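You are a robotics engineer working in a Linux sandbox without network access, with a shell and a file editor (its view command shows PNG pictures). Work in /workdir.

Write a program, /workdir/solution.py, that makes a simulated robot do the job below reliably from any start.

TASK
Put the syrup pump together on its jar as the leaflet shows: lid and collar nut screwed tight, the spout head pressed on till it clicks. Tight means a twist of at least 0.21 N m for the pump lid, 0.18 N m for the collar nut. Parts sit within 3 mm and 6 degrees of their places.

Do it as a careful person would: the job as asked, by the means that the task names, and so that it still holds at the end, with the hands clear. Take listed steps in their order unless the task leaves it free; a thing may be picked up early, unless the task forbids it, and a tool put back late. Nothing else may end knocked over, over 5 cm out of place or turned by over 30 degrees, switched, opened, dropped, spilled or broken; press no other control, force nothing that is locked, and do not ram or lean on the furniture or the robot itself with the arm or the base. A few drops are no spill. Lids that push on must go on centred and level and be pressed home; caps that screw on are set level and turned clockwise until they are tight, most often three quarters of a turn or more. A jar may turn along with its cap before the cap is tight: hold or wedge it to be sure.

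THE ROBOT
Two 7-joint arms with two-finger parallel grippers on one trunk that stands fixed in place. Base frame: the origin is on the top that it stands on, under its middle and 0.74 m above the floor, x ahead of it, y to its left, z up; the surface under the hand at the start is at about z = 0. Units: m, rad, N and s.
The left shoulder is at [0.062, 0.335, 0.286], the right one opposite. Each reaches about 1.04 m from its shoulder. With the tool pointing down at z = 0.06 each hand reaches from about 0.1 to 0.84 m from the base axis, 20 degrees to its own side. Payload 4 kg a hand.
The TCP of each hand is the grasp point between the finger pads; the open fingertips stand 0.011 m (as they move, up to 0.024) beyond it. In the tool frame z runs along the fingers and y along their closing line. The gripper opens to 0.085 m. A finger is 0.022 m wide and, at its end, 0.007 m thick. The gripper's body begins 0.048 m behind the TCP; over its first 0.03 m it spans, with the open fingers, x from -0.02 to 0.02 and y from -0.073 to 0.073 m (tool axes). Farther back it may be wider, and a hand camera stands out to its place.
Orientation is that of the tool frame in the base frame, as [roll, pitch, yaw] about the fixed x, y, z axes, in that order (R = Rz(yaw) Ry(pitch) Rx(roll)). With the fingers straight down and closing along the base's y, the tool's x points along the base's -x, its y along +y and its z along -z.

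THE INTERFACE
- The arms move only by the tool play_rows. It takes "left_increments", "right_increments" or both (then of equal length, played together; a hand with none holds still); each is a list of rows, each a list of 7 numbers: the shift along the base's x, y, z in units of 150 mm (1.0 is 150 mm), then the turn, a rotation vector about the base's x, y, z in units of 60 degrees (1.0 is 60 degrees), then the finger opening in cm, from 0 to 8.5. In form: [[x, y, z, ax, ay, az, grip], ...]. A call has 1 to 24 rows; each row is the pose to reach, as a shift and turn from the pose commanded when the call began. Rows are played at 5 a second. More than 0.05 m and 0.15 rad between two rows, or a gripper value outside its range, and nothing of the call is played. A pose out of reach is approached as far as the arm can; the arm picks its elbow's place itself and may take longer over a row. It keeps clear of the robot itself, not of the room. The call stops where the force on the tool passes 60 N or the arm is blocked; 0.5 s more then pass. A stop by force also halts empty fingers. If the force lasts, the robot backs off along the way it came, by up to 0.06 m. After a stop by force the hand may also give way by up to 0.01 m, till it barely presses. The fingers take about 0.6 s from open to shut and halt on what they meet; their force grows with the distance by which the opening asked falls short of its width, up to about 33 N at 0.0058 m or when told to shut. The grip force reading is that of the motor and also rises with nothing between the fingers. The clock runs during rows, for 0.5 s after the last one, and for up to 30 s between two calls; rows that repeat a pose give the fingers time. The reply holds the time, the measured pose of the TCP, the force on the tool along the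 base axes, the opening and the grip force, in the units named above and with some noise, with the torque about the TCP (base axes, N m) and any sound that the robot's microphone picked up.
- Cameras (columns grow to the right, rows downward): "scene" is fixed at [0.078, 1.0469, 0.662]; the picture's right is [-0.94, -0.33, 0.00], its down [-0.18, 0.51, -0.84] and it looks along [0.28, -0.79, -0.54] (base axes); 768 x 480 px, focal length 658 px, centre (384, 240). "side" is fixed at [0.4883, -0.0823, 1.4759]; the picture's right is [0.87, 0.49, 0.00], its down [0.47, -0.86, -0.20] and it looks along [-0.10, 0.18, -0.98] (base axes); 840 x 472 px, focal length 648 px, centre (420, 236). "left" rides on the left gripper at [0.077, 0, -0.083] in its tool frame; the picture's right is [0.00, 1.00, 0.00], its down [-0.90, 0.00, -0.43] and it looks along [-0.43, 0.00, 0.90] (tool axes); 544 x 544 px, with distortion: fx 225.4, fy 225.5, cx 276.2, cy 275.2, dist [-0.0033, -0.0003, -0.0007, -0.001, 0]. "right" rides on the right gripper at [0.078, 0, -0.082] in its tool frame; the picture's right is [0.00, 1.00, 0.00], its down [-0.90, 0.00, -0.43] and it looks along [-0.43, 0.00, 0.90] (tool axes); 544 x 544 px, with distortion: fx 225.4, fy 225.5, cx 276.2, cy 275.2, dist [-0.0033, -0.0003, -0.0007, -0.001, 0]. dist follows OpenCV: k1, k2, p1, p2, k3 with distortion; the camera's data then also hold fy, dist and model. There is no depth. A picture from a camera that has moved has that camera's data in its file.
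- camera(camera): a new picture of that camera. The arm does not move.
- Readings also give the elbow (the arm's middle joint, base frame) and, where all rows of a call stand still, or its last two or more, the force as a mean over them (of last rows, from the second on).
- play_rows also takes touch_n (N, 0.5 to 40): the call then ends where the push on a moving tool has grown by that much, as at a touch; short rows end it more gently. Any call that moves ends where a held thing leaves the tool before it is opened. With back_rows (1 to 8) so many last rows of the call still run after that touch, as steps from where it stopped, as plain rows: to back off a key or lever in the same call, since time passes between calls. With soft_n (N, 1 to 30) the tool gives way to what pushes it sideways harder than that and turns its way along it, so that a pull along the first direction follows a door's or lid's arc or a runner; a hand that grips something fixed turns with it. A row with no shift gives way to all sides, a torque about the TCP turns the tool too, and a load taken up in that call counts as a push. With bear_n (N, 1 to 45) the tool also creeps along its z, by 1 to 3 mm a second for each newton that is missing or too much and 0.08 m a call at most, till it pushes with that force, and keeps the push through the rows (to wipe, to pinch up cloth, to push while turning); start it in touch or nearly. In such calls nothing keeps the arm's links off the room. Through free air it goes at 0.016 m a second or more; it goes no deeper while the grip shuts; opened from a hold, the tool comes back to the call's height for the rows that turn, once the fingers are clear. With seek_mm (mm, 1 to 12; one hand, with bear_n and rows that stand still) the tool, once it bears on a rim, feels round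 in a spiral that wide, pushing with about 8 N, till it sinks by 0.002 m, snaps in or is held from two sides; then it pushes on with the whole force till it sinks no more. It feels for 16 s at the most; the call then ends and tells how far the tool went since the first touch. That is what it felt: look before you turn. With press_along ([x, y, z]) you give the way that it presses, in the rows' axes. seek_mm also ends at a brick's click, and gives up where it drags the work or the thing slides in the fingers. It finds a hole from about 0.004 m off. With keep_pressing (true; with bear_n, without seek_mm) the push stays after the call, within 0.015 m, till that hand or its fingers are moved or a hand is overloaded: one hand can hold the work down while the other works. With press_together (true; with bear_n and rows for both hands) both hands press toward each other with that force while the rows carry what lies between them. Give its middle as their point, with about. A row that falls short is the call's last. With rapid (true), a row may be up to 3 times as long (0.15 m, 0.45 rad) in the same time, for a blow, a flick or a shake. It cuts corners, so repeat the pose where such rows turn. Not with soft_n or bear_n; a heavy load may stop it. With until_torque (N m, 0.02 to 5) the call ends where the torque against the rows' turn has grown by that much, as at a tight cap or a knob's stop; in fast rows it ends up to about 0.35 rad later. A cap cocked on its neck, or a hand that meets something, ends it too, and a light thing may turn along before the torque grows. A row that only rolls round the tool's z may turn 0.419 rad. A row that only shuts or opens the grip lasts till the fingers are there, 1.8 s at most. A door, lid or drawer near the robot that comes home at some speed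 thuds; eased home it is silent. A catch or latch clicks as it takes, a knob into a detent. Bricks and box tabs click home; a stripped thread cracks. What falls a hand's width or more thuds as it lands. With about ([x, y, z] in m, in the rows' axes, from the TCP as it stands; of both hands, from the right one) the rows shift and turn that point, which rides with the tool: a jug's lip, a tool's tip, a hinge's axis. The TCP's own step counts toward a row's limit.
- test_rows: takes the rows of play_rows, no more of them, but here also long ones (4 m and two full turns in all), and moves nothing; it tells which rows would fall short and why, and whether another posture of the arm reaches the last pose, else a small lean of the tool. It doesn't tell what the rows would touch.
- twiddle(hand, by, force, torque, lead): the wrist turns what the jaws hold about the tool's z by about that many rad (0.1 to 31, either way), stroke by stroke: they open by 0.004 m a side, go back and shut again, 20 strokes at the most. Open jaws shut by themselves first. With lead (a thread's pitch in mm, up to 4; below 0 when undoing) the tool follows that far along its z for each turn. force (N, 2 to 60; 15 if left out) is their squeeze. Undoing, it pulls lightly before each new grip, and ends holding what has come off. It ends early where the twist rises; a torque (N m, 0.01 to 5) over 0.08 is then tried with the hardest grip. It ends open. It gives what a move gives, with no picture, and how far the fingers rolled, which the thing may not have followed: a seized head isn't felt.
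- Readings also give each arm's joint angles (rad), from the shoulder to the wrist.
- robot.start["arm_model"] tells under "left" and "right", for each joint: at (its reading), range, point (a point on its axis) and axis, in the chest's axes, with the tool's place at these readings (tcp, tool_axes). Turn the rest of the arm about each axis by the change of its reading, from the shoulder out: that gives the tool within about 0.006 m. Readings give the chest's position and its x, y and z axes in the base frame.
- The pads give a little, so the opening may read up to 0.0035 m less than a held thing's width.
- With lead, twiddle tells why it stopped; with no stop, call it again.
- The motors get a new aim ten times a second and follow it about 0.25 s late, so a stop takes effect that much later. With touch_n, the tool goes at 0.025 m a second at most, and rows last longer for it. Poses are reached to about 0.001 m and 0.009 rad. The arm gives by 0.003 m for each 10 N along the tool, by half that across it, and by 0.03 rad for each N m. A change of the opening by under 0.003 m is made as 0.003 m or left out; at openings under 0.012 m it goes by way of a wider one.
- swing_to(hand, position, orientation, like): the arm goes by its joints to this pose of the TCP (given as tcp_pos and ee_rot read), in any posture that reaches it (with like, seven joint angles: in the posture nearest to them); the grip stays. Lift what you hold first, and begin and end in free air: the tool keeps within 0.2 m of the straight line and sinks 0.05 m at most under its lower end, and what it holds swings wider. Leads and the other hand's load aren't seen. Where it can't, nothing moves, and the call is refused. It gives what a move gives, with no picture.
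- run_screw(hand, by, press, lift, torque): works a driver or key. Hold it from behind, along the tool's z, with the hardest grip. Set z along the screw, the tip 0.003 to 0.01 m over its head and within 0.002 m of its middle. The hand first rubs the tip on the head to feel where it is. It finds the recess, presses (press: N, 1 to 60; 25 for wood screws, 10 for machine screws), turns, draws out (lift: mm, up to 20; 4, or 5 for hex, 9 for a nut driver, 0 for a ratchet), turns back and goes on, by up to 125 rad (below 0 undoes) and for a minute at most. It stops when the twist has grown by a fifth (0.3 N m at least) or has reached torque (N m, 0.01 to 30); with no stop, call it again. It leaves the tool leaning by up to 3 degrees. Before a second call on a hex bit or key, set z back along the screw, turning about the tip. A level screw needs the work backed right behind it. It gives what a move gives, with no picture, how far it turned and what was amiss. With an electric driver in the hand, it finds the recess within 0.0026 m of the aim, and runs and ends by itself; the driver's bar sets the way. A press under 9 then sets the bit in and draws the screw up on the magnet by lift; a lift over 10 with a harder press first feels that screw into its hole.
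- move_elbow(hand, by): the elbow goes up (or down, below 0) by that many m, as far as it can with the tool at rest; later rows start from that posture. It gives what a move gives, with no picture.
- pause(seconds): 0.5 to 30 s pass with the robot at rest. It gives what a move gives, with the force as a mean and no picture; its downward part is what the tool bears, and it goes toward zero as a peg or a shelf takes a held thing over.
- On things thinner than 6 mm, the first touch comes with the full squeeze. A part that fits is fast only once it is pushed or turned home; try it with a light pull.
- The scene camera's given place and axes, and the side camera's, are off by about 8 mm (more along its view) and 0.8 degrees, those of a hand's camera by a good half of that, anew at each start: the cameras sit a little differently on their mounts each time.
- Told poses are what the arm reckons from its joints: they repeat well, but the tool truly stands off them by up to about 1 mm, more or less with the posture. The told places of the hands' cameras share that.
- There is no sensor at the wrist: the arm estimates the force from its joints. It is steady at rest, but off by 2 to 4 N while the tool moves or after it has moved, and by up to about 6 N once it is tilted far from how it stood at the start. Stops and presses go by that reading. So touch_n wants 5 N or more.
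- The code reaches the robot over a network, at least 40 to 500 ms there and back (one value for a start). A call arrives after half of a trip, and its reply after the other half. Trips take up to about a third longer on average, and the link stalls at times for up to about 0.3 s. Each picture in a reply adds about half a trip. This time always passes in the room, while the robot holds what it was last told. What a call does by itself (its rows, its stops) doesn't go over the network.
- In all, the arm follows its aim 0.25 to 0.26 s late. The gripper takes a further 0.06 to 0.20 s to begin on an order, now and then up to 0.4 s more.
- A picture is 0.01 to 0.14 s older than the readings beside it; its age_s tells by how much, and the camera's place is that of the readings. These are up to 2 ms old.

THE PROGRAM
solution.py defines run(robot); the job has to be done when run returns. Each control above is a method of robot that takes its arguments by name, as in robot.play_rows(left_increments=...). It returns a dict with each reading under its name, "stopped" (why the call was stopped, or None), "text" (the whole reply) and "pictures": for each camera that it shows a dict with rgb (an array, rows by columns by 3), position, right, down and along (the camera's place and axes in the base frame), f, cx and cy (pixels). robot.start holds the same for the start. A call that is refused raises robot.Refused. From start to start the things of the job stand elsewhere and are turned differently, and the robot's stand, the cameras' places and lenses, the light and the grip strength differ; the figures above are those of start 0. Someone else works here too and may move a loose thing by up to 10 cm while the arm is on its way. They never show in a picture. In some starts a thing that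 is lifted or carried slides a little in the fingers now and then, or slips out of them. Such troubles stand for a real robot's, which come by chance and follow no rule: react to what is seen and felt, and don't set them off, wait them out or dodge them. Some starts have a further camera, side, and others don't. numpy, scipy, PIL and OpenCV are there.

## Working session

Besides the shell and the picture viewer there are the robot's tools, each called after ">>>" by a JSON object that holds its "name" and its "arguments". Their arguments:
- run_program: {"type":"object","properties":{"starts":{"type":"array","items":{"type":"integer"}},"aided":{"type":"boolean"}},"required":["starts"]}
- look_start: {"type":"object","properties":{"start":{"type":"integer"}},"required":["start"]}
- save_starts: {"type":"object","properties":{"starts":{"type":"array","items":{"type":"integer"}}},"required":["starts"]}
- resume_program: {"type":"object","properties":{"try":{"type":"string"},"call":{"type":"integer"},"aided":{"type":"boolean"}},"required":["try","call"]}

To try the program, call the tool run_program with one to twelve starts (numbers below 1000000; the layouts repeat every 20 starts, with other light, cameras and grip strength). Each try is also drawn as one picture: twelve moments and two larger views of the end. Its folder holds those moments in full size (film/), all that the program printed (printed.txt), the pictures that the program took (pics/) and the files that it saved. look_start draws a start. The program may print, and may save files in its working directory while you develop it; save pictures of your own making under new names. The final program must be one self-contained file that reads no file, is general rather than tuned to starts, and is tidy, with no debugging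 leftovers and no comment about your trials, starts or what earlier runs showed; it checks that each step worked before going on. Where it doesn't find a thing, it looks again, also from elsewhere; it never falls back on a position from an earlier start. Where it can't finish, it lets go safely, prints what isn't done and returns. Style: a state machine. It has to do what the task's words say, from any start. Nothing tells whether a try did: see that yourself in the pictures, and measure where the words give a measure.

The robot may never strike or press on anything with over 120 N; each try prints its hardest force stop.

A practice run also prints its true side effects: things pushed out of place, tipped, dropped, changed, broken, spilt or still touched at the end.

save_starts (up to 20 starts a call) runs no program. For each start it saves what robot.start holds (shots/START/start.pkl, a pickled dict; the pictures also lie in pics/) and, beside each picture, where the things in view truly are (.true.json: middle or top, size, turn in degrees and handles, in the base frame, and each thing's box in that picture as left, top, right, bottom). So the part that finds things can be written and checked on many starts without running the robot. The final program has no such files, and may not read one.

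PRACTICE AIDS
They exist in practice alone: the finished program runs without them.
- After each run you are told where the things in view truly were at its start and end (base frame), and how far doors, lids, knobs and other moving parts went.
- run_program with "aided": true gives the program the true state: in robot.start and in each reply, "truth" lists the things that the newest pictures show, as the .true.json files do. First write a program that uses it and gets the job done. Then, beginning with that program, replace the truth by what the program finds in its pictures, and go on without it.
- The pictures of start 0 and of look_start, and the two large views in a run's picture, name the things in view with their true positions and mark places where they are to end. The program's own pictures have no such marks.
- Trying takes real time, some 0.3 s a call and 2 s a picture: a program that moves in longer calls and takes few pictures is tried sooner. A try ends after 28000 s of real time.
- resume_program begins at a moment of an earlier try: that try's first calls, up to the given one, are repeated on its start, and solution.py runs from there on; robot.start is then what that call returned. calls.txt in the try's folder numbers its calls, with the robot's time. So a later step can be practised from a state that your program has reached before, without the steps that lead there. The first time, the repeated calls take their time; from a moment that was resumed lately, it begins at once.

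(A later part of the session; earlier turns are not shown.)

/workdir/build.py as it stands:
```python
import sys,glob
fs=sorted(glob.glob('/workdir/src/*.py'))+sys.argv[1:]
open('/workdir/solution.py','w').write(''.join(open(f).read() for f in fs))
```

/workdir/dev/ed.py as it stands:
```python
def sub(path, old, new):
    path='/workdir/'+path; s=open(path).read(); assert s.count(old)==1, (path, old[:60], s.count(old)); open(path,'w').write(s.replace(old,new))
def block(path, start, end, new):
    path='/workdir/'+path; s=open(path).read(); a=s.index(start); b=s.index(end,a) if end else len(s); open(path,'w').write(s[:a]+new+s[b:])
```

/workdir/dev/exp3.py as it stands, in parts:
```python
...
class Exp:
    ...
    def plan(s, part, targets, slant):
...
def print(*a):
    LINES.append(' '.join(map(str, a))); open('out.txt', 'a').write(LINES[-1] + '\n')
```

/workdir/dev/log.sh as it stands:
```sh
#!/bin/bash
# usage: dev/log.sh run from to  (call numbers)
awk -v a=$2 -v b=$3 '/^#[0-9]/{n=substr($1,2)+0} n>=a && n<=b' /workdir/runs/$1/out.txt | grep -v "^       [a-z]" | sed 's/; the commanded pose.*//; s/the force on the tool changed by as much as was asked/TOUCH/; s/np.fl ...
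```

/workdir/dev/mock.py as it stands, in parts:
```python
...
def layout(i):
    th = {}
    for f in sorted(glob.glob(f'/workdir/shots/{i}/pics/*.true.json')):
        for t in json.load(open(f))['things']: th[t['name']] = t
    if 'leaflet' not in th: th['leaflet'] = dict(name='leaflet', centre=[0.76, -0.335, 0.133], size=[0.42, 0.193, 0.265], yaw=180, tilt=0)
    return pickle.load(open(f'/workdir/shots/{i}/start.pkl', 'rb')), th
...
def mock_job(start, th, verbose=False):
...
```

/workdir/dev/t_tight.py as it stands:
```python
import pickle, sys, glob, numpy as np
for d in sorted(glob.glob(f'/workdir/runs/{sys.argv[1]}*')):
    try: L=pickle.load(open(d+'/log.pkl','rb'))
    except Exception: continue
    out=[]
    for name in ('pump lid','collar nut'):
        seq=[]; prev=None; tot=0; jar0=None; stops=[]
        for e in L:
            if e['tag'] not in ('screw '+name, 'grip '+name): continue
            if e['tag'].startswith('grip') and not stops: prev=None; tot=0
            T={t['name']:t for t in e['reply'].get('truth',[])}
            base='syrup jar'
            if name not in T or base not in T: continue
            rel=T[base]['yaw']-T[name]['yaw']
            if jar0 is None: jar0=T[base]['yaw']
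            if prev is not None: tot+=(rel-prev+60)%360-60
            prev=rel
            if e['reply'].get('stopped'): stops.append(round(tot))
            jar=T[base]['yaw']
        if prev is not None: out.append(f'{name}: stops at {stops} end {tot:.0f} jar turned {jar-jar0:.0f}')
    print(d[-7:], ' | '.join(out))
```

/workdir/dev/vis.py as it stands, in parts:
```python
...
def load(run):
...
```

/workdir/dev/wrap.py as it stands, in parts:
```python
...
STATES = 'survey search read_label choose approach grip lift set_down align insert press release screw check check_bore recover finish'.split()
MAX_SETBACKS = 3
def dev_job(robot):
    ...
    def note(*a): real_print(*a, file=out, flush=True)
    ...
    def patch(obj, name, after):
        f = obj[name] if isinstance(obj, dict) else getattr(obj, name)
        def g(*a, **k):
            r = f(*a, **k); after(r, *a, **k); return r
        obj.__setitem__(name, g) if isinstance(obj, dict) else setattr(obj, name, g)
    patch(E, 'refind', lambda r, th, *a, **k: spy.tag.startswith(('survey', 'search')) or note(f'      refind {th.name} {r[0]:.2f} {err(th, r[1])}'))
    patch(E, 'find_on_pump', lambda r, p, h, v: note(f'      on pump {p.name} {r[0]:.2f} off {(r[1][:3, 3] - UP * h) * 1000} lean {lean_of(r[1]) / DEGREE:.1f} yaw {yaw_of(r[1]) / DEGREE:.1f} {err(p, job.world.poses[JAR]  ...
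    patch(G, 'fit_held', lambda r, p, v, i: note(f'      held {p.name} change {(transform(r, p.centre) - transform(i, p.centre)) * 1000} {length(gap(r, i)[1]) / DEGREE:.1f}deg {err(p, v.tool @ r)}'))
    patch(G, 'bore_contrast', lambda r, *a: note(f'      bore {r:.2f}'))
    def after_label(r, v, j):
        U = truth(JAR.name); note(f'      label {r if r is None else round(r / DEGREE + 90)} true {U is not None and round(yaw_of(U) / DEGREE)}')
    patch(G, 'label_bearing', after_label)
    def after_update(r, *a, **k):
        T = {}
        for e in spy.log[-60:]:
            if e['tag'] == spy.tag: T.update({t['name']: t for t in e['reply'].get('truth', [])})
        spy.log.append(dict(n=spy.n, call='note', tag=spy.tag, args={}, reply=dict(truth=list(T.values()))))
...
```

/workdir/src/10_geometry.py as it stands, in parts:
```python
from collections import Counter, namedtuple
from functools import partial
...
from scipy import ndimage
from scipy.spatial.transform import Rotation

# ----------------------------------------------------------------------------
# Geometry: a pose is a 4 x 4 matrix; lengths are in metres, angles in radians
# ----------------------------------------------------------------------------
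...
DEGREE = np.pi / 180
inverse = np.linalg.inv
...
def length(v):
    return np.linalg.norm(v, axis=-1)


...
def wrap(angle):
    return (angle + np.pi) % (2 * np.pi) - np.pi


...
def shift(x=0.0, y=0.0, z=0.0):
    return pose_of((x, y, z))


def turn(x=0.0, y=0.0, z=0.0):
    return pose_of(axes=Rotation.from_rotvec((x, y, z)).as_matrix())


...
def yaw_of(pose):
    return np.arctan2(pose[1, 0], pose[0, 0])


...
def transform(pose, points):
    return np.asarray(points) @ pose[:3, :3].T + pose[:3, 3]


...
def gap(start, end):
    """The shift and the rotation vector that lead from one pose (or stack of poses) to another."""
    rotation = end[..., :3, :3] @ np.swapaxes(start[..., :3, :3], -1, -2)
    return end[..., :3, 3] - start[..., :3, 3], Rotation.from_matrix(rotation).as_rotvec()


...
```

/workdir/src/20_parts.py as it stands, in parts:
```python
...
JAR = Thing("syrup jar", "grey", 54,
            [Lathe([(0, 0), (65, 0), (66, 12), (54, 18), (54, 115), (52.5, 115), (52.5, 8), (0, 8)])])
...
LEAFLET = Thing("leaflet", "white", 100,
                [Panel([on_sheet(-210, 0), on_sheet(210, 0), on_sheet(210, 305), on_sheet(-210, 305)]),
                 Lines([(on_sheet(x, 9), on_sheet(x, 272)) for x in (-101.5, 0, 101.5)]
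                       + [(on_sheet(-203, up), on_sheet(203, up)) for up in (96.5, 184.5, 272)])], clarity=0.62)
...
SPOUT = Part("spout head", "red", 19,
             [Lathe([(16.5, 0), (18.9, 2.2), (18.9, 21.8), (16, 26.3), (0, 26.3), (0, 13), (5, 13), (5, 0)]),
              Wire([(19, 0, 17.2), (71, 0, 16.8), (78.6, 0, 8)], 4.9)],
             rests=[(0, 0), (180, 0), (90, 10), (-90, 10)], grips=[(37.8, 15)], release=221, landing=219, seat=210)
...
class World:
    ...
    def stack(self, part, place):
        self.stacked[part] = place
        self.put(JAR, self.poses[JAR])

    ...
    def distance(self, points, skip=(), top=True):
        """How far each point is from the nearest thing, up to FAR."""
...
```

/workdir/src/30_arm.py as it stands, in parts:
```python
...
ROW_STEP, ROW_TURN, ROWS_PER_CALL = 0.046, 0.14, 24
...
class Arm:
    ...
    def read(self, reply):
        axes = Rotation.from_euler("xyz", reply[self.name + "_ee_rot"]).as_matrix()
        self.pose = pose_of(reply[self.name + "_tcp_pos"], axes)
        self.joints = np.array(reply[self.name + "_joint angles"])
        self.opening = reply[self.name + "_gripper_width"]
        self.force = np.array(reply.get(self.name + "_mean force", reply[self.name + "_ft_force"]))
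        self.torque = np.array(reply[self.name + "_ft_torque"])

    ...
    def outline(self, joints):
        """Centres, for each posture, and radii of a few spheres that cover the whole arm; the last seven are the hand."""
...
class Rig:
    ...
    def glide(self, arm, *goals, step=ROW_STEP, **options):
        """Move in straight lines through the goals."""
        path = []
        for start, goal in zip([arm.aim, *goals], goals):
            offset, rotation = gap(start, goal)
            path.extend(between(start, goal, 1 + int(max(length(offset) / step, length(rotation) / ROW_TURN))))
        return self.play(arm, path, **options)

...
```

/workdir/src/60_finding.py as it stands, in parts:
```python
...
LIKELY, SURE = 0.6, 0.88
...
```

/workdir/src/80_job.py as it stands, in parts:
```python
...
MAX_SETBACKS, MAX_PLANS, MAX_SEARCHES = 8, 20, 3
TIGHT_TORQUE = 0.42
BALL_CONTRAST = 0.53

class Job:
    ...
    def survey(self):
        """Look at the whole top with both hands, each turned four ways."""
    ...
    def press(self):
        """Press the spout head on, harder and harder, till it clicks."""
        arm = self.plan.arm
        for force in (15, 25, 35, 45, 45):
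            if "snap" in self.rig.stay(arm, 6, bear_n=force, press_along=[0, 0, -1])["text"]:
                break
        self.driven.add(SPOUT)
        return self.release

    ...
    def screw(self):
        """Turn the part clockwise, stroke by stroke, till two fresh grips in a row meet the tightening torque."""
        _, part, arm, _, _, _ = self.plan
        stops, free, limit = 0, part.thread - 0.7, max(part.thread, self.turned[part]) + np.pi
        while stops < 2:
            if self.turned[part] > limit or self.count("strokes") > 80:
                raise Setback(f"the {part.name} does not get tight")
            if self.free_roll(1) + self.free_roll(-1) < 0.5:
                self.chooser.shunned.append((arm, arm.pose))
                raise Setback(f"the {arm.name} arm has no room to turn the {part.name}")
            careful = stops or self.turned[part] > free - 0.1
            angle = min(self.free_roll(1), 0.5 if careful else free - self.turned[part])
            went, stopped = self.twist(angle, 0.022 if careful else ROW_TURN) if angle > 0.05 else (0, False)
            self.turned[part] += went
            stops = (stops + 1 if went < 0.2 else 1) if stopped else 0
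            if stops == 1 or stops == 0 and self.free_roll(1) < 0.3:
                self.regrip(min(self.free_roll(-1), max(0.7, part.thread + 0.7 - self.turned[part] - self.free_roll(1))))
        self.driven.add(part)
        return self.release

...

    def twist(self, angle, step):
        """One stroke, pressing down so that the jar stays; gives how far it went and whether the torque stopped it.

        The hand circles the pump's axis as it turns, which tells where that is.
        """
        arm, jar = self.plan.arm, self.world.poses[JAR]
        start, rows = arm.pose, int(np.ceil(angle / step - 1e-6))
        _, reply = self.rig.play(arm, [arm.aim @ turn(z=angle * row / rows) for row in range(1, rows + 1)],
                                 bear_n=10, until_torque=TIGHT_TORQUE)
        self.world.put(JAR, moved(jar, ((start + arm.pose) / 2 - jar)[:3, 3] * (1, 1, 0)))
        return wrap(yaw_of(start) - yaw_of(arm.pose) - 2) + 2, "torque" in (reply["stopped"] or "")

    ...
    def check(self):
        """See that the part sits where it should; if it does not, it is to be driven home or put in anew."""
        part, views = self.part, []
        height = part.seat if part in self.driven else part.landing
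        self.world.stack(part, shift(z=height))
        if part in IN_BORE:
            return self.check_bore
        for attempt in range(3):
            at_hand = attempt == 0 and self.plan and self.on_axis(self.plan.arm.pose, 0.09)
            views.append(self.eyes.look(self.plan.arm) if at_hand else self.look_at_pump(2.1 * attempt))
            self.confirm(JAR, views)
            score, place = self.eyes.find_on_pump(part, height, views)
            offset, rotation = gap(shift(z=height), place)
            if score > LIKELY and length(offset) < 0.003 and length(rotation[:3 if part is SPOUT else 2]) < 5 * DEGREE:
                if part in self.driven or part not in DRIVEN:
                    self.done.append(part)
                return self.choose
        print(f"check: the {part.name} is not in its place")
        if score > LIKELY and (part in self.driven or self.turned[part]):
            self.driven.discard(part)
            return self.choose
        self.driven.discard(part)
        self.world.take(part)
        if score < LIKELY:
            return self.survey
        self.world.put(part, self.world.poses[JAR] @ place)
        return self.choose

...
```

```bash
cd /workdir && dev/log.sh 012_start63 40 140 210 | head -70; python3 - <<'E'
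import pickle
L=pickle.load(open(f'/workdir/runs/012_start63/log.pkl','rb'))
prev=None
for e in L:
    T={t['name']:t for t in e['reply'].get('truth',[])}
    if 'pump lid' in T and e['n']>40 and e['n']<140:
        t=T['pump lid']; j=T.get('syrup jar',{})
        k=(t['centre'],t['yaw'],t['tilt'],t['foot_top_z'],j.get('centre'))
        if k!=prev: print(e['n'],e['tag'],k)
        prev=k
E
```

```text
#67 t=130 choose pump lid
      plan right pump lid cost 2.01 tilt 15 w 0.0516 final True cpu 0.9
#67 t=130 approach pump lid
      refind pump lid 1.11 err [-0.6 -0.3 -0.5] 0.0deg
      refind pump lid 1.07 err [-0.6 -0.3 -0.5] 0.0deg
#74 t=145 grip pump lid
       #77 t=151.4 p=[0.6987, -0.1022, 0.0364] yaw=0.26 q7=-0.394 F=[-0.5, 0.8, 0.9] T=[-0.09, -0.21, -0.04] w=0.0512 g=42.8
#77 t=151 lift pump lid
#78 t=153 align pump lid
      held pump lid change [-1.3 -0.1  4.2] 0.1deg err [-1.7 -0.2  0.2] 0.2deg
      refind syrup jar 1.15 err [-1.3 -0.5 -0.2] 0.0deg
      held pump lid change [ 0.  -0.   0.3] 0.2deg err [-0.6 -0.2 -0.5] 0.3deg
      refind syrup jar 1.15 err [-1.2 -0.5 -0.3] 0.0deg
#85 t=163 insert pump lid
      lower #86 t=164.4 p=[0.4854, -0.1079, 0.1514] yaw=0.26 q7=-0.627 F=[-1.0, 0.7, 3.5] T=[-0.46, -0.36, -0.03] w=0.0508 g=42.2 foot 110.8 err [-0.7  0.3 -0.7] 0.2deg
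#86 t=164 release pump lid
#89 t=168 check pump lid
      refind syrup jar 0.90 err [-1.   0.4 -0.3] 0.0deg
      on pump pump lid 1.08 off [-0.1  0.   0. ] lean 0.3 yaw -0.0 err [-1.   0.4 -0.3] 0.3deg
#91 t=169 choose pump lid
      plan right pump lid cost 1.06 tilt 0 w 0.0516 final True cpu 0.1
#91 t=169 approach pump lid
      refind syrup jar 0.97 err [-1.4 -0.  -0.4] 0.0deg
      refind syrup jar 0.96 err [-1.3  0.1 -0.3] 0.0deg
#97 t=176 grip pump lid
       #100 t=181.4 p=[0.4893, -0.1069, 0.1477] yaw=0.522 q7=-0.234 F=[-0.2, -1.3, -0.6] T=[0.48, -0.08, -0.02] w=0.052 g=42.8
#100 t=181 screw pump lid
      twist 3.08 -> ((3.075), False) total 0.00 #101 t=186.9 p=[0.4902, -0.1062, 0.1455] yaw=-2.553 q7=-2.808 F=[-1.0, -2.0, 12.5] T=[0.04, -0.19, 0.08] w=0.052 g=42.2
      twist 2.94 -> ((2.936), False) total 3.08 #106 t=200.8 p=[0.4907, -0.1052, 0.1427] yaw=-2.126 q7=-2.73 F=[2.4, 1.5, 8.7] T=[0.3, 0.0, 0.05] w=0.052 g=42.0
      twist 2.69 -> ((2.6830000000000003), False) total 6.01 #111 t=214.8 p=[0.4896, -0.1037, 0.1435] yaw=-1.458 q7=-2.274 F=[3.3, 6.9, 9.8] T=[0.06, -0.28, 0.04] w=0.0512 g=41.8
      twist 0.50 -> ((0.504), False) total 8.69 #112 t=220.3 p=[0.4913, -0.1054, 0.1431] yaw=-1.962 q7=-2.677 F=[6.2, 6.1, 9.5] T=[-0.11, -0.16, -0.08] w=0.0512 g=41.6
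      twist 0.50 -> ((0.4939999999999998), False) total 9.20 #117 t=233.1 p=[0.4891, -0.1078, 0.1442] yaw=-1.197 q7=-2.049 F=[10.9, 3.9, 7.8] T=[0.14, 0.03, 0.06] w=0.0512 g=41.8
      twist 0.50 -> ((0.5010000000000001), False) total 9.69 #118 t=238.6 p=[0.4902, -0.1086, 0.1437] yaw=-1.698 q7=-2.436 F=[11.7, 4.4, 8.4] T=[-0.01, 0.29, 0.02] w=0.0512 g=41.5
      twist 0.42 -> ((0.42399999999999993), False) total 10.19 #119 t=243.5 p=[0.4909, -0.1101, 0.1433] yaw=-2.122 q7=-2.779 F=[9.8, 0.5, 9.0] T=[0.36, -0.21, 0.03] w=0.0512 g=42.2
screw: the pump lid does not get tight
#123 t=251 recover pump lid
#126 t=256 survey pump lid
      top [-14. -48. 111.  40.] walls [(array([-0., -1., -0.]), (0.4800000000000227))]
41 survey pump lid ([0.703, -0.101, 0.022], 28.0, 0, [0.0, 0.043], [0.49, -0.107, 0.058])
78 lift pump lid ([0.702, -0.102, 0.041], 28.0, 0, [0.019, 0.062], [0.49, -0.107, 0.058])
79 align pump lid ([0.379, -0.107, 0.164], 27.0, 0, [0.142, 0.186], [0.49, -0.107, 0.058])
80 align pump lid ([0.38, -0.107, 0.164], 27.0, 0, [0.142, 0.186], [0.49, -0.107, 0.058])
82 align pump lid ([0.49, -0.108, 0.148], 27.0, 0, [0.127, 0.17], [0.49, -0.107, 0.058])
83 align pump lid ([0.489, -0.108, 0.149], 27.0, 0, [0.127, 0.17], [0.49, -0.107, 0.058])
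85 align pump lid ([0.489, -0.107, 0.144], 27.0, 0, [0.122, 0.166], [0.49, -0.107, 0.058])
86 insert pump lid ([0.49, -0.107, 0.133], 26.0, 0, [0.111, 0.154], [0.49, -0.107, 0.058])
101 screw pump lid ([0.49, -0.107, 0.131], -150.0, 0, [0.109, 0.152], [0.49, -0.107, 0.058])
104 screw pump lid ([0.49, -0.107, 0.133], 25.0, 0, [0.111, 0.154], [0.49, -0.107, 0.058])
105 screw pump lid ([0.49, -0.107, 0.133], 26.0, 0, [0.111, 0.154], [0.49, -0.107, 0.058])
106 screw pump lid ([0.49, -0.107, 0.131], -142.0, 0, [0.109, 0.152], [0.49, -0.107, 0.058])
107 screw pump lid ([0.49, -0.107, 0.131], -143.0, 0, [0.109, 0.152], [0.49, -0.107, 0.058])
108 screw pump lid ([0.49, -0.107, 0.131], -142.0, 0, [0.109, 0.152], [0.49, -0.107, 0.058])
109 screw pump lid ([0.49, -0.106, 0.133], 33.0, 0, [0.111, 0.154], [0.49, -0.107, 0.058])
110 screw pump lid ([0.489, -0.106, 0.133], 34.0, 0, [0.111, 0.154], [0.49, -0.107, 0.058])
111 screw pump lid ([0.49, -0.107, 0.131], -119.0, 0, [0.11, 0.153], [0.49, -0.107, 0.058])
112 screw pump lid ([0.49, -0.108, 0.131], -147.0, 0, [0.109, 0.152], [0.49, -0.108, 0.058])
115 screw pump lid ([0.49, -0.108, 0.132], -76.0, 0, [0.11, 0.153], [0.49, -0.108, 0.058])
116 screw pump lid ([0.49, -0.108, 0.132], -75.0, 0, [0.11, 0.153], [0.49, -0.108, 0.058])
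117 screw pump lid ([0.489, -0.109, 0.132], -103.0, 0, [0.11, 0.154], [0.49, -0.108, 0.058])
118 screw pump lid ([0.49, -0.109, 0.131], -132.0, 0, [0.109, 0.153], [0.49, -0.109, 0.058])
119 screw pump lid ([0.491, -0.11, 0.131], -156.0, 0, [0.109, 0.152], [0.491, -0.11, 0.058])
120 screw pump lid ([0.49, -0.11, 0.131], -156.0, 0, [0.109, 0.152], [0.491, -0.11, 0.058])
121 screw pump lid ([0.491, -0.11, 0.131], -156.0, 0, [0.109, 0.152], [0.491, -0.11, 0.058])
122 screw pump lid ([0.49, -0.11, 0.131], -123.0, 0, [0.11, 0.153], [0.491, -0.11, 0.058])
123 screw pump lid ([0.49, -0.11, 0.131], -124.0, 0, [0.11, 0.153], [0.49, -0.11, 0.058])
```

```bash
cd /workdir && for r in 61 71; do n=$(grep -m1 "align pump barrel" runs/013_start$r/out.txt | sed 's/#\([0-9]*\).*/\1/'); dev/log.sh 013_start$r $((n-12)) $((n+22)) 200 | grep -v "^#.*\(lift\|choose\)"; echo; done; grep -h -B3 "release pump barrel" runs/013_*/out.txt | grep lower | cut -c1-220
```

```text
      plan right pump barrel cost 4.24 tilt 75 w 0.0282 final True cpu 1.2
#82 t=138 approach pump barrel
      refind pump barrel 1.11 err [-1.9 -0.7 -0.1] 0.4deg
      refind pump barrel 1.07 err [-1.8 -0.6  0.1] 0.8deg
#89 t=150 grip pump barrel
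       #92 t=154.9 p=[0.2619, -0.209, 0.0334] yaw=1.093 q7=-0.311 F=[-2.1, -0.5, 1.5] T=[0.04, -0.32, 0.1] w=0.0276 g=42.5
#93 t=156 align pump barrel
      held pump barrel change [ 0.1 -0.1  0.3] 0.4deg err [-0.9  1.6  0.6] 0.7deg
      refind syrup jar 0.68 err [-1.9  1.2 -0.7] 0.0deg
      held pump barrel change [ 0.   0.  -0.1] 0.0deg err [-1.1  1.6  0.6] 0.2deg
      refind syrup jar 0.73 err [-1.6  1.1 -0.7] 0.0deg
#101 t=167 insert pump barrel
   #102 play_rows: stopped in row 21 (right hand): TOUCH
      lower #102 t=172.0 p=[0.4196, 0.1209, 0.1823] yaw=2.112 q7=-0.796 F=[-1.5, 1.2, 2.8] T=[-0.27, -0.16, -0.01] w=0.0276 g=42.7 foot 83.0 err [ 0.4 -0.3 -0.5] 0.3deg
   #103 play_rows: stopped in row 4 (right hand): TOUCH
      lower #103 t=173.4 p=[0.4196, 0.1204, 0.1746] yaw=2.086 q7=-0.794 F=[-1.3, -0.4, 0.5] T=[-0.47, -0.21, -0.16] w=0.0276 g=42.7 foot 75.2 err [ 0.3 -0.1 -0.3] 0.7deg
insert: the pump barrel stands 57 mm high
#104 t=175 align pump barrel
      held pump barrel change [ 0.  -0.   0.1] 0.1deg err [-1.6  1.7  0.6] 1.2deg
      refind syrup jar 0.67 err [-1.6  1.4 -0.7] 0.0deg
      held pump barrel change [-0.   0.1 -0.1] 0.1deg err [-1.3  1.4  0.6] 1.2deg
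      refind syrup jar 0.74 err [-1.6  1.2 -0.7] 0.0deg
#111 t=180 insert pump barrel
   #112 play_rows: stopped in row 21 (right hand): TOUCH
      lower #112 t=184.8 p=[0.4194, 0.1207, 0.1822] yaw=2.108 q7=-0.799 F=[-2.2, 1.0, 2.0] T=[-0.42, -0.34, 0.03] w=0.0276 g=43.4 foot 82.9 err [ 0.2 -0.6 -0.6] 0.9deg
   #113 play_rows: stopped in row 3 (right hand): TOUCH
      lower #113 t=186.0 p=[0.4193, 0.1209, 0.1825] yaw=2.11 q7=-0.798 F=[-1.8, 0.2, 1.0] T=[-0.34, -0.16, -0.04] w=0.0276 g=43.0 foot 83.2 err [ 0.1 -0.3 -0.3] 1.1deg
   #114 play_rows: the right tool went since the first touch: [0.0, -0.0008, -0.0176] | stopped in row 3 (right hand): it sank and bears again, or is held from two sides
      lower #115 t=189.9 p=[0.4196, 0.1199, 0.1646] yaw=2.112 q7=-0.764 F=[-1.9, 0.9, 4.8] T=[-0.39, -0.28, 0.09] w=0.0276 g=42.8 foot 65.5 err [ 0.1 -0.  -1. ] 0.9deg
#115 t=190 release pump barrel

      plan right pump barrel cost 4.94 tilt 75 w 0.0282 final True cpu 0.8
#102 t=194 approach pump barrel
      refind pump barrel 1.09 err [1.5 0.1 0.1] 3.5deg
      refind pump barrel 1.05 err [ 1.5 -0.1  0.6] 3.5deg
#109 t=205 grip pump barrel
       #112 t=210.3 p=[0.4147, -0.2431, 0.0376] yaw=-0.772 q7=-0.726 F=[-0.4, -0.4, 1.8] T=[0.46, -0.1, -0.04] w=0.0272 g=33.7
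#113 t=211 align pump barrel
      held pump barrel change [-1.1 -0.   0. ] 0.2deg err [-0.8  1.1  3.1] 0.9deg
      refind syrup jar 0.64 err [-0.1  1.  -0.7] 0.0deg
      held pump barrel change [-0.1 -0.   0.1] 0.1deg err [0.  1.4 2.7] 0.8deg
      refind syrup jar 0.70 err [-0.1  1.2 -0.6] 0.0deg
#121 t=223 insert pump barrel
   #122 play_rows: stopped in row 20 (right hand): TOUCH
      lower #122 t=228.1 p=[0.3482, 0.0629, 0.1818] yaw=2.105 q7=2.337 F=[-1.4, 0.1, -0.2] T=[0.43, 0.18, -0.14] w=0.0272 g=34.1 foot 85.4 err [ 1.1 -1.1  0.9] 0.8deg
   #123 play_rows: stopped in row 3 (right hand): TOUCH
      lower #123 t=229.4 p=[0.3482, 0.0621, 0.1812] yaw=2.112 q7=2.34 F=[-0.9, -0.1, 0.1] T=[0.5, 0.17, -0.32] w=0.0272 g=33.7 foot 84.9 err [ 1.1 -0.8  1.4] 0.2deg
insert: the pump barrel stands 67 mm high
#124 t=230 align pump barrel
      held pump barrel change [0. 0. 0.] 0.2deg err [-0.1  0.6  3.3] 0.9deg
      refind syrup jar 0.67 err [ 0.3  1.2 -0.6] 0.0deg
      held pump barrel change [-0.  0.  0.] 0.1deg err [-0.5  0.7  2.8] 0.1deg
      refind syrup jar 0.71 err [-0.   1.1 -0.5] 0.0deg
#131 t=237 insert pump barrel
   #132 play_rows: stopped in row 21 (right hand): TOUCH
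      lower #132 t=242.1 p=[0.3493, 0.0616, 0.1763] yaw=2.112 q7=2.339 F=[-0.8, 0.0, -0.2] T=[0.35, 0.09, -0.3] w=0.0272 g=34.1 foot 79.9 err [ 1.2 -1.3  0.4] 0.2deg
      lower #133 t=243.4 p=[0.3493, 0.0619, 0.166] yaw=2.108 q7=2.353 F=[-1.3, -1.3, 2.7] T=[0.17, 0.16, -0.03] w=0.0272 g=33.6 foot 69.6 err [ 1.2 -1.   0.1] 0.1deg
#133 t=243 release pump barrel

      lower #113 t=186.0 p=[0.4193, 0.1209, 0.1825] yaw=2.11 q7=-0.798 F=[-1.8, 0.2, 1.0] T=[-0.34, -0.16, -0.04] w=0.0276 g=43.0 foot 83.2 err [ 0.1 -0.3 -0.3] 1.1deg
      lower #115 t=189.9 p=[0.4196, 0.1199, 0.1646] yaw=2.112 q7=-0.764 F=[-1.9, 0.9, 4.8] T=[-0.39, -0.28, 0.09] w=0.0276 g=42.8 foot 65.5 err [ 0.1 -0.  -1. ] 0.9deg
      lower #107 t=189.9 p=[0.4742, 0.0144, 0.1657] yaw=-0.517 q7=-2.621 F=[-3.4, -2.4, -1.2] T=[0.33, -0.47, 0.44] w=0.0276 g=33.4 foot 65.8 err [ 0.2 -0.4 -1.7] 0.1deg
      lower #103 t=208.6 p=[0.4943, -0.0959, 0.1696] yaw=-1.951 q7=1.604 F=[-1.5, -1.7, 2.6] T=[0.35, -0.21, 0.28] w=0.0276 g=42.2 foot 50.1 err [-0.2 -0.3 -1.4] 0.2deg
      lower #127 t=223.0 p=[0.1828, -0.0173, 0.202] yaw=2.622 q7=1.881 F=[0.1, 2.4, 1.9] T=[-0.51, -0.29, 0.15] w=0.0275 g=56.0 foot 83.7 err [ 0.5 -0.3 -0.8] 0.2deg
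      lower #128 t=225.1 p=[0.1833, -0.0183, 0.1839] yaw=2.621 q7=1.897 F=[1.7, 2.0, 1.0] T=[-0.63, -0.03, 0.17] w=0.0275 g=55.3 foot 65.6 err [ 0.1 -0.4 -0.9] 0.1deg
      lower #107 t=200.3 p=[0.2045, 0.1017, 0.17] yaw=-2.623 q7=2.403 F=[5.2, 1.1, -0.5] T=[-0.24, 0.28, -0.05] w=0.028 g=35.3 foot 51.7 err [-0.4  0.6 -1.8] 0.8deg
      lower #156 t=286.1 p=[0.3779, 0.0722, 0.1696] yaw=2.088 q7=1.414 F=[2.9, 2.4, 1.6] T=[-0.48, -0.03, 0.07] w=0.0278 g=43.5 foot 51.7 err [ 0.3 -0.4 -0.8] 0.1deg
      lower #110 t=229.3 p=[0.2621, 0.216, 0.1656] yaw=-2.082 q7=2.501 F=[-2.1, 2.1, -3.1] T=[-0.48, 0.03, 0.49] w=0.0276 g=38.7 foot 51.7 err [-0.2  0.1  0.2] 0.0deg
      lower #107 t=194.7 p=[0.2834, 0.0337, 0.1705] yaw=2.471 q7=2.145 F=[1.0, -1.5, 2.5] T=[-0.2, 0.02, 0.23] w=0.0272 g=30.1 foot 52.2 err [ 0.3 -1.1 -1.3] 0.1deg
      lower #105 t=181.0 p=[0.381, 0.0781, 0.174] yaw=-2.093 q7=0.356 F=[-0.8, -1.7, 1.0] T=[0.44, -0.11, 0.24] w=0.0272 g=50.6 foot 65.6 err [0.4 0.6 0.1] 1.0deg
      lower #129 t=239.8 p=[0.358, 0.2319, 0.1804] yaw=-2.093 q7=1.986 F=[-3.0, -1.9, -1.2] T=[0.14, -0.49, 0.22] w=0.0268 g=46.8 foot 61.7 err [ 1.7  0.1 -1.8] 0.2deg
      lower #132 t=242.1 p=[0.3493, 0.0616, 0.1763] yaw=2.112 q7=2.339 F=[-0.8, 0.0, -0.2] T=[0.35, 0.09, -0.3] w=0.0272 g=34.1 foot 79.9 err [ 1.2 -1.3  0.4] 0.2deg
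      lower #133 t=243.4 p=[0.3493, 0.0619, 0.166] yaw=2.108 q7=2.353 F=[-1.3, -1.3, 2.7] T=[0.17, 0.16, -0.03] w=0.0272 g=33.6 foot 69.6 err [ 1.2 -1.   0.1] 0.1deg
      lower #177 t=358.5 p=[0.4523, -0.111, 0.1656] yaw=-1.842 q7=1.798 F=[-1.2, 0.3, 0.9] T=[0.31, 0.03, 0.19] w=0.0276 g=38.2 foot 48.7 err [ 0.3  0.  -1.8] 0.2deg
```

```bash
cd /workdir && export OMP_NUM_THREADS=1 && cat > /tmp/e.py <<'E'
exec(open('/workdir/dev/ed.py').read())
J='src/80_job.py'
sub(J, 'TIGHT_TORQUE = 0.42\n', 'LIGHT_TWIST, FIRM_TWIST = dict(bear_n=10, until_torque=0.42), dict(bear_n=16, until_torque=0.62)\n')
sub(J, '''stroke by stroke, till two fresh grips in a row meet the tightening torque."""''', '''stroke by stroke, till it stops and a firmer twist from a fresh grip stops too."""''')
sub(J, '''            went, stopped = self.twist(angle, 0.022 if careful else ROW_TURN) if angle > 0.05 else (0, False)
            self.turned[part] += went
            stops = (stops + 1 if went < 0.2 else 1) if stopped else 0
''', '''            stopped = angle > 0.05 and self.twist(angle, 0.022 if careful else ROW_TURN, FIRM_TWIST if stops else LIGHT_TWIST)
            stops = stops + 1 if stopped else 0
''')
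sub(J, '''    def twist(self, angle, step):
        """One stroke, pressing down so that the jar stays; gives how far it went and whether the torque stopped it.
''', '''    def twist(self, angle, step, effort):
        """One stroke, pressing down so that the jar stays; tells whether the torque stopped it.
''')
sub(J, '''for row in range(1, rows + 1)],
                                 bear_n=10, until_torque=TIGHT_TORQUE)''', '''for row in range(1, rows + 1)], **effort)''')
sub(J, '''        return wrap(yaw_of(start) - yaw_of(arm.pose) - 2) + 2, "torque" in''', '''        self.turned[self.plan.part] += wrap(yaw_of(start) - yaw_of(arm.pose) - 2) + 2
        return "torque" in''')
sub(J, '''        """Press the spout head on, harder and harder, till it clicks."""
        arm = self.plan.arm
''', '''        """Turn the spout head true if it is not, and press it on, harder and harder, till it clicks."""
        arm, jar, askew = self.plan.arm, self.world.poses[JAR], yaw_of(self.world.stacked[SPOUT])
        if abs(askew) > DEGREE:
            self.rig.glide(arm, jar @ turn(z=-askew) @ inverse(jar) @ arm.aim, until_torque=0.42)
''')
sub(J, '''            offset, rotation = gap(shift(z=height), place)
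            if score > LIKELY and length(offset) < 0.003 and length(rotation[:3 if part is SPOUT else 2]) < 5 * DEGREE:
''', '''            offset, rotation = gap(shift(z=min(height, place[2, 3])), place)
            if score > LIKELY and length(offset) < 0.003 and length(rotation[:3 if part is SPOUT else 2]) < 4 * DEGREE:
''')
sub(J, '''            self.driven.discard(part)
            return self.choose
        self.driven.discard(part)
''', '''            self.driven.discard(part)
            self.world.stack(part, shift(z=place[2, 3]) @ turn(z=yaw_of(place)))
            return self.choose
        self.driven.discard(part)
''')
sub('src/10_geometry.py', 'from collections import', 'import warnings\nfrom collections import')
sub('src/10_geometry.py', 'from scipy.spatial.transform import Rotation\n', 'from scipy.spatial.transform import Rotation\n\nwarnings.filterwarnings("ignore", "Gimbal lock")\n')
E
python3 /tmp/e.py; grep -h "on pump" runs/013_*/out.txt | awk '$5>0.6' | sed 's/.*lean \([0-9.]*\) .*/\1/' | sort -n | tail -12 | tr '\n' ' '; sed -n 1,200p dev/t_mock.py | head -90
```

```text
1.0 1.0 1.0 1.0 1.1 1.1 1.2 1.2 1.2 1.3 1.3 1.4 exec(open('/workdir/dev/vis.py').read()); exec(open('/workdir/dev/mock.py').read())
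v='-v' in sys.argv
for a in [a for a in sys.argv[1:] if a!='-v']:
    m,job=mock_job(*(layout(int(a)) if a.isdigit() else layout_of_run(a)),verbose=v); t0=time.time()
    job.run(); c=Counter(n for n,_ in m.trace)
    print(a,f'clock {m.clock:.0f} calls {m.calls} cpu {time.time()-t0:.0f} slowest {max(m.trace,key=lambda x:x[1])} swings {m.swings} elbows {m.elbows} set_down {c["set_down"]} recover {c["recover"]}',m.worst,m.worst_arm,flush=True)
```

```bash
cd /workdir && export OMP_NUM_THREADS=1 && cat > /tmp/e.py <<'E'
exec(open('/workdir/dev/ed.py').read())
sub('src/80_job.py', 'gap(shift(z=min(height, place[2, 3])), place)', 'gap(shift(z=np.clip(place[2, 3], height - 0.002, height)), place)')
sub('dev/wrap.py', 'MAX_SETBACKS = 3', 'MAX_SETBACKS = 4')
sub('dev/wrap.py', '> 1000:', '> 1200:')
sub('dev/wrap.py', "    patch(G, 'bore_contrast'", "    patch(E, 'is_there', lambda r, th, *a: r or note(f'      NOT THERE {th.name}'))\n    patch(G, 'bore_contrast'")
open('/workdir/dev/askew.py','w').write('''
_dev_job = dev_job
def dev_job(robot):
    job = _dev_job(robot)
    if int(robot.start['right_tcp_pos'][0] * 1e4 + robot.start['pictures']['left']['f'] * 100) % 3 == 0:
        f = job.tool_for; print('dev: askew spout')
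        def g(h):
            J = job.world.poses[JAR]
            return J @ turn(z=0.2 * (job.plan.part is SPOUT)) @ inverse(J) @ f(h)
        job.tool_for = g
    return job
''')
E
python3 /tmp/e.py; (python3 dev/t_mock.py 13 14 15 & python3 dev/t_mock.py 16 17 18; wait) 2>&1 | cut -c1-220; python3 build.py dev/common.py dev/wrap.py dev/askew.py
```

```text
Traceback (most recent call last):
  File "/workdir/dev/t_mock.py", line 5, in <module>
    job.run(); c=Counter(n for n,_ in m.trace)
    ~~~~~~~^^
  File "/workdir/src/80_job.py", line 30, in run
    state = state()
  File "<string>", line 116, in g
  File "/workdir/src/80_job.py", line 159, in approach
    if self.confirm(thing, views) > 0.005:
       ~~~~~~~~~~~~^^^^^^^^^^^^^^
  File "/workdir/src/80_job.py", line 115, in confirm
    if not self.eyes.is_there(thing, pose, views):
           ~~~~~~~~~~~~~~~~~~^^^^^^^^^^^^^^^^^^^^
  File "/workdir/src/65_eyes.py", line 64, in is_there
    counts = [len(view.edges(model.shapes, pose, screens)[0]) for view in views]
                  ^^^^^^^^^^
AttributeError: 'Dummy' object has no attribute 'edges'
Traceback (most recent call last):
  File "/workdir/dev/t_mock.py", line 5, in <module>
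    job.run(); c=Counter(n for n,_ in m.trace)
    ~~~~~~~^^
  File "/workdir/src/80_job.py", line 30, in run
    state = state()
  File "<string>", line 116, in g
  File "/workdir/src/80_job.py", line 159, in approach
    if self.confirm(thing, views) > 0.005:
       ~~~~~~~~~~~~^^^^^^^^^^^^^^
  File "/workdir/src/80_job.py", line 115, in confirm
    if not self.eyes.is_there(thing, pose, views):
           ~~~~~~~~~~~~~~~~~~^^^^^^^^^^^^^^^^^^^^
  File "/workdir/src/65_eyes.py", line 64, in is_there
    counts = [len(view.edges(model.shapes, pose, screens)[0]) for view in views]
                  ^^^^^^^^^^
AttributeError: 'Dummy' object has no attribute 'edges'
```

```bash
cd /workdir && sed -n 75,135p dev/mock.py
```

```text
                        if s.turned[part] > part.thread: s.turned[part] += w[2]; stopped = 'the torque grew by the amount asked'; break
                    elif 'touch_n' in kw:
                        on = length(P[:2, 3] - s.world.poses[JAR][:2, 3]) < 0.004
                        low = P[2, 3] - part.landing if on else transform(P, part.corners)[:, 2].min()
                        if low < -0.0005:
                            T = shift(z=-low) @ T; stopped = 'touch'; P = T @ s.held[2]
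                    if part not in s.world.stacked: s.world.poses[part] = P
                s.q[n], s.T[n] = q[0], T; s.fingers(n, r[6] / 100); s.watch(n)
                if stopped: break
            if kw.get('bear_n', 0) > 30: text = 'heard: snap'
        s.clock += 0.2 * m + 0.8
        return s.reply(text, stopped)
    def swing_to(s, hand, position, orientation, like):
        s.clock += 3 + 3 * np.abs(s.q[hand] - like).max(); s.q[hand] = np.array(like); s.swings += 1
        s.T[hand] = pose_of(position, Rotation.from_euler('xyz', orientation).as_matrix()); return s.reply()
    def move_elbow(s, hand, by):
        q, g = s.arms[hand].postures(s.T[hand][None]); s.q[hand] = min(q[g], key=lambda v: np.abs(v - s.q[hand])[4:].max()); s.clock += 3; s.elbows += 1; return s.reply()
    def camera(s, camera): r = s.reply(); r['pictures'] = {camera: s.start['pictures'][camera]}; return r
    def pause(s, **kw): return s.reply()
class Dummy: pass
def mock_job(start, th, verbose=False):
    m = Mock(start, th); job = Job(m); m.job = job; E = job.eyes; W = job.world
    E.mounts = dict(E.told)
    def look(arm):
        job.rig.picture(arm); v = Dummy(); v.free = None; v.block = lambda *a: None; v.tool = arm.pose; v.eye = transform(arm.pose, E.told[arm][:3, 3]); return v
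    E.look = look; E.shoot = look; E.develop = lambda arm, shots: shots
    E.refind = lambda thing, views, *a, **k: (1.0, m.world.poses[thing].copy())
    def update(views, keep=False):
        W.top = m.world.top
        for t, T in m.world.poses.items():
            if t not in W.stacked and not (m.held and m.held[1] is t): W.put(t, T.copy())
        W.place_wall()
    E.update = update
    E.find_on_pump = lambda part, height, views: (1.0, inverse(W.poses[JAR]) @ m.world.poses[part]) if part in m.world.stacked else (0, np.eye(4))
    G = globals(); G['fit_held'] = lambda part, view, inside: m.held[2]
    G['label_bearing'] = lambda views, jar: yaw_of(m.world.poses[JAR]) - np.pi / 2 if len(views) > 1 else None
    G['bore_contrast'] = lambda view, jar: 0 if SPRING in m.world.stacked else 1.5 * (BALL in m.world.stacked)
    m.trace = []
    def wrapped(name, f):
        def g():
            m.tag = f'{name} {job.part.name}'; t0 = time.process_time()
            try: return f()
            finally:
                p = job.plan; m.trace.append((name, time.process_time() - t0))
                if verbose: print(f'{m.clock:6.0f} cpu {time.process_time() - t0:4.1f} {m.tag:28}', f'{p.arm.name} {p.part.name} cost {p.cost:.2f} tilt {p.hold.tilt / DEGREE:.0f} w {p.hold.width:.4f} final {p.final}' if p and name == 'choose' else '')
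        g.__name__ = name; return g
    for name in Job.STATES: setattr(job, name, wrapped(name, getattr(job, name)))
    return m, job
Job.STATES = 'survey search read_label choose approach grip lift set_down align insert press release screw check check_bore recover finish'.split()
```

```bash
cd /workdir && export OMP_NUM_THREADS=1 && python3 - <<'E'
exec(open('/workdir/dev/ed.py').read())
sub('dev/mock.py', "    E.update = update\n", "    E.update = update; E.is_there = lambda *a: True\n")
E
(python3 dev/t_mock.py 13 14 15 & python3 dev/t_mock.py 16 17 18; wait) 2>&1 | cut -c1-220; python3 build.py dev/common.py dev/wrap.py dev/askew.py
```

```text
the pump is put together
13 clock 563 calls 355 cpu 26 slowest ('align', 3.626597186) swings 1 elbows 1 set_down 0 recover 0 (0.0005, 'insert pump spring') (-0.0073, 'survey pump lid')
the pump is put together
16 clock 588 calls 351 cpu 26 slowest ('align', 3.4348886519999997) swings 1 elbows 1 set_down 0 recover 0 (0.0007, 'insert valve ball') (0.0196, 'approach spout head')
the pump is put together
14 clock 567 calls 345 cpu 25 slowest ('align', 2.703683758000004) swings 0 elbows 0 set_down 0 recover 0 (0.0007, 'insert valve ball') (0.0142, 'align guide bush')
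the pump is put together
17 clock 603 calls 375 cpu 25 slowest ('align', 2.8728574840000007) swings 0 elbows 1 set_down 1 recover 0 (0.0007, 'insert valve ball') (0.0516, 'align valve ball')
the pump is put together
18 clock 568 calls 349 cpu 23 slowest ('choose', 1.778314683000005) swings 0 elbows 0 set_down 0 recover 0 (0.0005, 'insert pump spring') (0.0179, 'align portion ring')
the pump is put together
15 clock 612 calls 381 cpu 27 slowest ('choose', 1.9950781380000038) swings 0 elbows 0 set_down 2 recover 0 (0.0003, 'set_down spout head') (0.0578, 'set_down pump barrel')
```

```bash
cd /workdir && export OMP_NUM_THREADS=1 && sed -n 1,60p dev/mock.py
```

```text
"""Kinematic stand-in for the robot and its eyes (no physics) to test planning and the state machine offline."""
import pickle, json, glob
def layout(i):
    th = {}
    for f in sorted(glob.glob(f'/workdir/shots/{i}/pics/*.true.json')):
        for t in json.load(open(f))['things']: th[t['name']] = t
    if 'leaflet' not in th: th['leaflet'] = dict(name='leaflet', centre=[0.76, -0.335, 0.133], size=[0.42, 0.193, 0.265], yaw=180, tilt=0)
    return pickle.load(open(f'/workdir/shots/{i}/start.pkl', 'rb')), th
def layout_of_run(run):
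    L = pickle.load(open(f'/workdir/runs/{run}/log.pkl', 'rb')); th = {}
    for e in L:
        if e['tag'] == '' or e['tag'].startswith('survey'): th.update({t['name']: t for t in e['reply'].get('truth', [])})
        else: break
    return L[0]['reply'], th
class Mock:
    class Refused(Exception): pass
    def __init__(s, start, th):
        s.start = start; s.arms = {n: Arm(n, s.start) for n in ('left', 'right')}
        s.world = World(list(s.arms.values()))
        for n, t in th.items():
            if n not in PARTS: continue
            T = truth_pose(t)
            if n == 'pump barrel' and T[2, 2] < 0: T = T @ shift(z=0.139) @ turn(x=np.pi)
            if abs(T[2, 2]) > 0.999 and T[2, 3] < 0.003: T[2, 3] = 0
            s.world.poses[PARTS[n]] = T
        s.world.top = np.array([(-0.15, -0.55), (0.8, 0.6)])
        L = s.world.poses[LEAFLET]; back = L[:3, 1]
        if abs(back[0]) > abs(back[1]): s.world.top[1, 0] = max(0.72, transform(L, LEAFLET.corners)[:, 0].max() + 0.03)
        else: s.world.top = np.array([(-0.15, min(-0.45, transform(L, LEAFLET.corners)[:, 1].min() - 0.03)), (1.05, 0.45)])
        s.world.place_wall()
        s.q = {n: a.joints for n, a in s.arms.items()}; s.T = {n: a.pose for n, a in s.arms.items()}; s.w = {n: 0.085 for n in s.arms}
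        s.clock = 0; s.swings = 0; s.elbows = 0; s.held = None; s.turned = Counter(); s.worst = (1, ''); s.worst_arm = (1, ''); s.tag = ''; s.calls = 0
    def reply(s, text='', stopped=None):
        s.calls += 1
        r = dict(stopped=stopped, text=text or 'clock: 0', clock=round(s.clock, 1), pictures={})
        for n in s.arms:
            r.update({n + '_tcp_pos': s.T[n][:3, 3].round(4).tolist(), n + '_ee_rot': Rotation.from_matrix(s.T[n][:3, :3]).as_euler('xyz').round(4).tolist(), n + '_joint angles': s.q[n].round(3).tolist(),
                      n + '_gripper_width': s.w[n], n + '_ft_force': [0, 0, 0], n + '_ft_torque': [0, 0, 0], n + '_grip_force': 0})
        return r
    def watch(s, n):
        a = s.arms[n]; o = [m for m in s.arms if m != n][0]; sp = hand_spheres(s.w[n]); skip = [s.held[1]] if s.held else []
        d = (s.world.distance(transform(s.T[n], sp[:, :3]), skip) - sp[:, 3]).min()
        s.worst = min(s.worst, (round(float(d), 4), s.tag))
        c, r = a.outline(s.q[n][None]); d = min((s.world.distance(c[0, 2:-7]) - r[2:-7]).min(), spaces_between(c[:, 2:], r[2:], *s.arms[o].outline(s.q[o][None])).min())
        s.worst_arm = min(s.worst_arm, (round(float(d), 4), s.tag))
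    def fingers(s, n, w):
        W = s.world
        if w == 0 and not s.held:
            part = s.job.plan.part; s.held = (n, part, inverse(s.T[n]) @ W.poses[part]); s.w[n] = s.job.plan.hold.width - 0.002
            if not (part in W.stacked and s.job.plan.target is None): W.stacked.pop(part, None)
        elif w > 0:
            if s.held and s.held[0] == n:
                part = s.held[1]; T = W.poses[part]; J = W.poses[JAR]
                if length(T[:2, 3] - J[:2, 3]) < 0.004:
                    z = part.seat if part is SPOUT else part.landing - (part.landing - part.seat) * min(1, s.turned[part] / (part.thread + 1e-9))
                    W.stack(part, shift(z=z) @ turn(z=yaw_of(T) - yaw_of(J)))
                s.held = None
            s.w[n] = w
    def play_rows(s, **kw):
        text = ''; stopped = None
```

```bash
cd /workdir && export OMP_NUM_THREADS=1 && cat > /tmp/m.py <<'E'
exec(open('/workdir/dev/vis.py').read()); exec(open('/workdir/dev/mock.py').read())
for i in range(20):
    m,job=mock_job(*layout(i)); worst=[1,None]
    w0=m.watch
    def watch(n):
        w0(n); a=m.arms[n]; c,r=a.outline(m.q[n][None]); c,r=c[0,2:],r[2:]
        W=m.world
        d={'post':min((p.distance(c)-r).min() for p in W.posts[2:]), 'wall':min((lim-c@nn-r).min() for nn,lim in W.walls),
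           'leaf':min((s.distance(transform(inverse(W.poses[LEAFLET]),c))-r).min() for s in LEAFLET.solids)}
        k=min(d,key=d.get)
        if d[k]<worst[0]: worst[:]=round(d[k],3),(k,n,m.calls,m.T[n][:3,3].round(2))
    m.watch=watch
    job.survey(); print(i, worst, m.worst, m.worst_arm, m.world.poses[LEAFLET][:2,3], round(yaw_of(m.world.poses[LEAFLET])/DEGREE), m.world.walls)
E
python3 /tmp/m.py 2>&1 | sed 's/np.float64//g; s/array//g' | cut -c1-220
```

```text
0 [(0.197), ('wall', 'left', 12, ([0.41, 0.35, 0.32]))] (0.094, 'survey pump lid') (0.07, 'survey pump lid') [0.65 0.49] -91 [(([ 1., -0.,  0.]), (0.7251564001281657))]
1 [(-0.033), ('wall', 'right', 0, ([ 0.46, -0.24,  0.28]))] (0.0691, 'survey pump lid') (-0.0328, 'survey pump lid') [ 0.67 -0.34] 172 [(([-0., -1.,  0.]), (0.44117649708551243))]
2 [(-0.019), ('wall', 'right', 0, ([ 0.48, -0.21,  0.25]))] (0.094, 'survey pump lid') (-0.0193, 'survey pump lid') [ 0.76 -0.33] -176 [(([ 0., -1.,  0.]), (0.44))]
3 [(0.017), ('wall', 'right', 0, ([ 0.4 , -0.18,  0.33]))] (0.094, 'survey pump lid') (0.0166, 'survey pump lid') [ 0.76 -0.34] 180 [(([-0., -1.,  0.]), (0.44))]
4 [(0.107), ('leaf', 'left', 12, ([0.43, 0.15, 0.31]))] (0.094, 'survey pump lid') (0.07, 'survey pump lid') [0.46 0.4 ] -79 [(([1., 0., 0.]), (0.71))]
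5 [(0.108), ('leaf', 'left', 12, ([0.43, 0.39, 0.27]))] (0.094, 'survey pump lid') (0.07, 'survey pump lid') [0.56 0.4 ] -92 [(([ 1., -0.,  0.]), (0.71))]
6 [(0.223), ('post', 'right', 12, ([ 0.3 , -0.2 ,  0.36]))] (0.094, 'survey pump lid') (0.07, 'survey pump lid') [0.63 0.25] -94 [(([ 1., -0.,  0.]), (0.7200112283259464))]
7 [(0.205), ('wall', 'left', 12, ([0.45, 0.25, 0.31]))] (0.094, 'survey pump lid') (0.07, 'survey pump lid') [0.64 0.41] -90 [(([1., 0., 0.]), (0.7145000000000001))]
8 [(0.116), ('post', 'right', 6, ([ 0.34, -0.21,  0.36]))] (0.094, 'survey pump lid') (0.07, 'survey pump lid') [0.64 0.29] -89 [(([1., 0., 0.]), (0.7171564001281657))]
9 [(0.167), ('wall', 'left', 14, ([0.51, 0.12, 0.3 ]))] (0.094, 'survey pump lid') (0.07, 'survey pump lid') [0.65 0.34] -85 [(([1., 0., 0.]), (0.7425877064191919))]
10 [(0.2), ('leaf', 'left', 18, ([0.38, 0.24, 0.36]))] (0.094, 'survey pump lid') (0.07, 'survey pump lid') [0.54 0.37] -90 [(([1., 0., 0.]), (0.71))]
11 [(0.156), ('leaf', 'left', 14, ([0.43, 0.14, 0.29]))] (0.094, 'survey pump lid') (0.07, 'survey pump lid') [0.59 0.42] -95 [(([ 1., -0.,  0.]), (0.71))]
12 [(0.008), ('wall', 'right', 0, ([ 0.39, -0.21,  0.34]))] (0.094, 'survey pump lid') (0.0076, 'survey pump lid') [ 0.62 -0.34] -177 [(([ 0., -1.,  0.]), (0.44))]
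13 [(-0.007), ('wall', 'right', 0, ([ 0.44, -0.27,  0.29]))] (0.094, 'survey pump lid') (-0.0073, 'survey pump lid') [ 0.76 -0.33] 178 [(([-0., -1.,  0.]), (0.44))]
14 [(0.178), ('wall', 'right', 0, ([ 0.47, -0.22,  0.3 ]))] (0.094, 'survey pump lid') (0.07, 'survey pump lid') [0.64 0.44] -92 [(([ 1., -0.,  0.]), (0.7197944760341042))]
15 [(0.162), ('leaf', 'left', 12, ([0.41, 0.18, 0.31]))] (0.094, 'survey pump lid') (0.07, 'survey pump lid') [0.55 0.35] -87 [(([1., 0., 0.]), (0.71))]
16 [(0.15), ('leaf', 'left', 14, ([0.51, 0.12, 0.29]))] (0.094, 'survey pump lid') (0.07, 'survey pump lid') [0.64 0.3 ] -86 [(([1., 0., 0.]), (0.7310112283259464))]
17 [(0.216), ('wall', 'right', 6, ([ 0.38, -0.24,  0.36]))] (0.094, 'survey pump lid') (0.07, 'survey pump lid') [0.61 0.51] -92 [(([ 1., -0.,  0.]), (0.71))]
18 [(0.151), ('leaf', 'left', 12, ([0.47, 0.4 , 0.32]))] (0.094, 'survey pump lid') (0.07, 'survey pump lid') [0.61 0.33] -103 [(([ 1., -0.,  0.]), (0.7312916300725775))]
19 [(0.186), ('wall', 'right', 0, ([ 0.46, -0.28,  0.34]))] (0.094, 'survey pump lid') (0.07, 'survey pump lid') [0.58 0.24] -80 [(([1., 0., 0.]), (0.71))]
```

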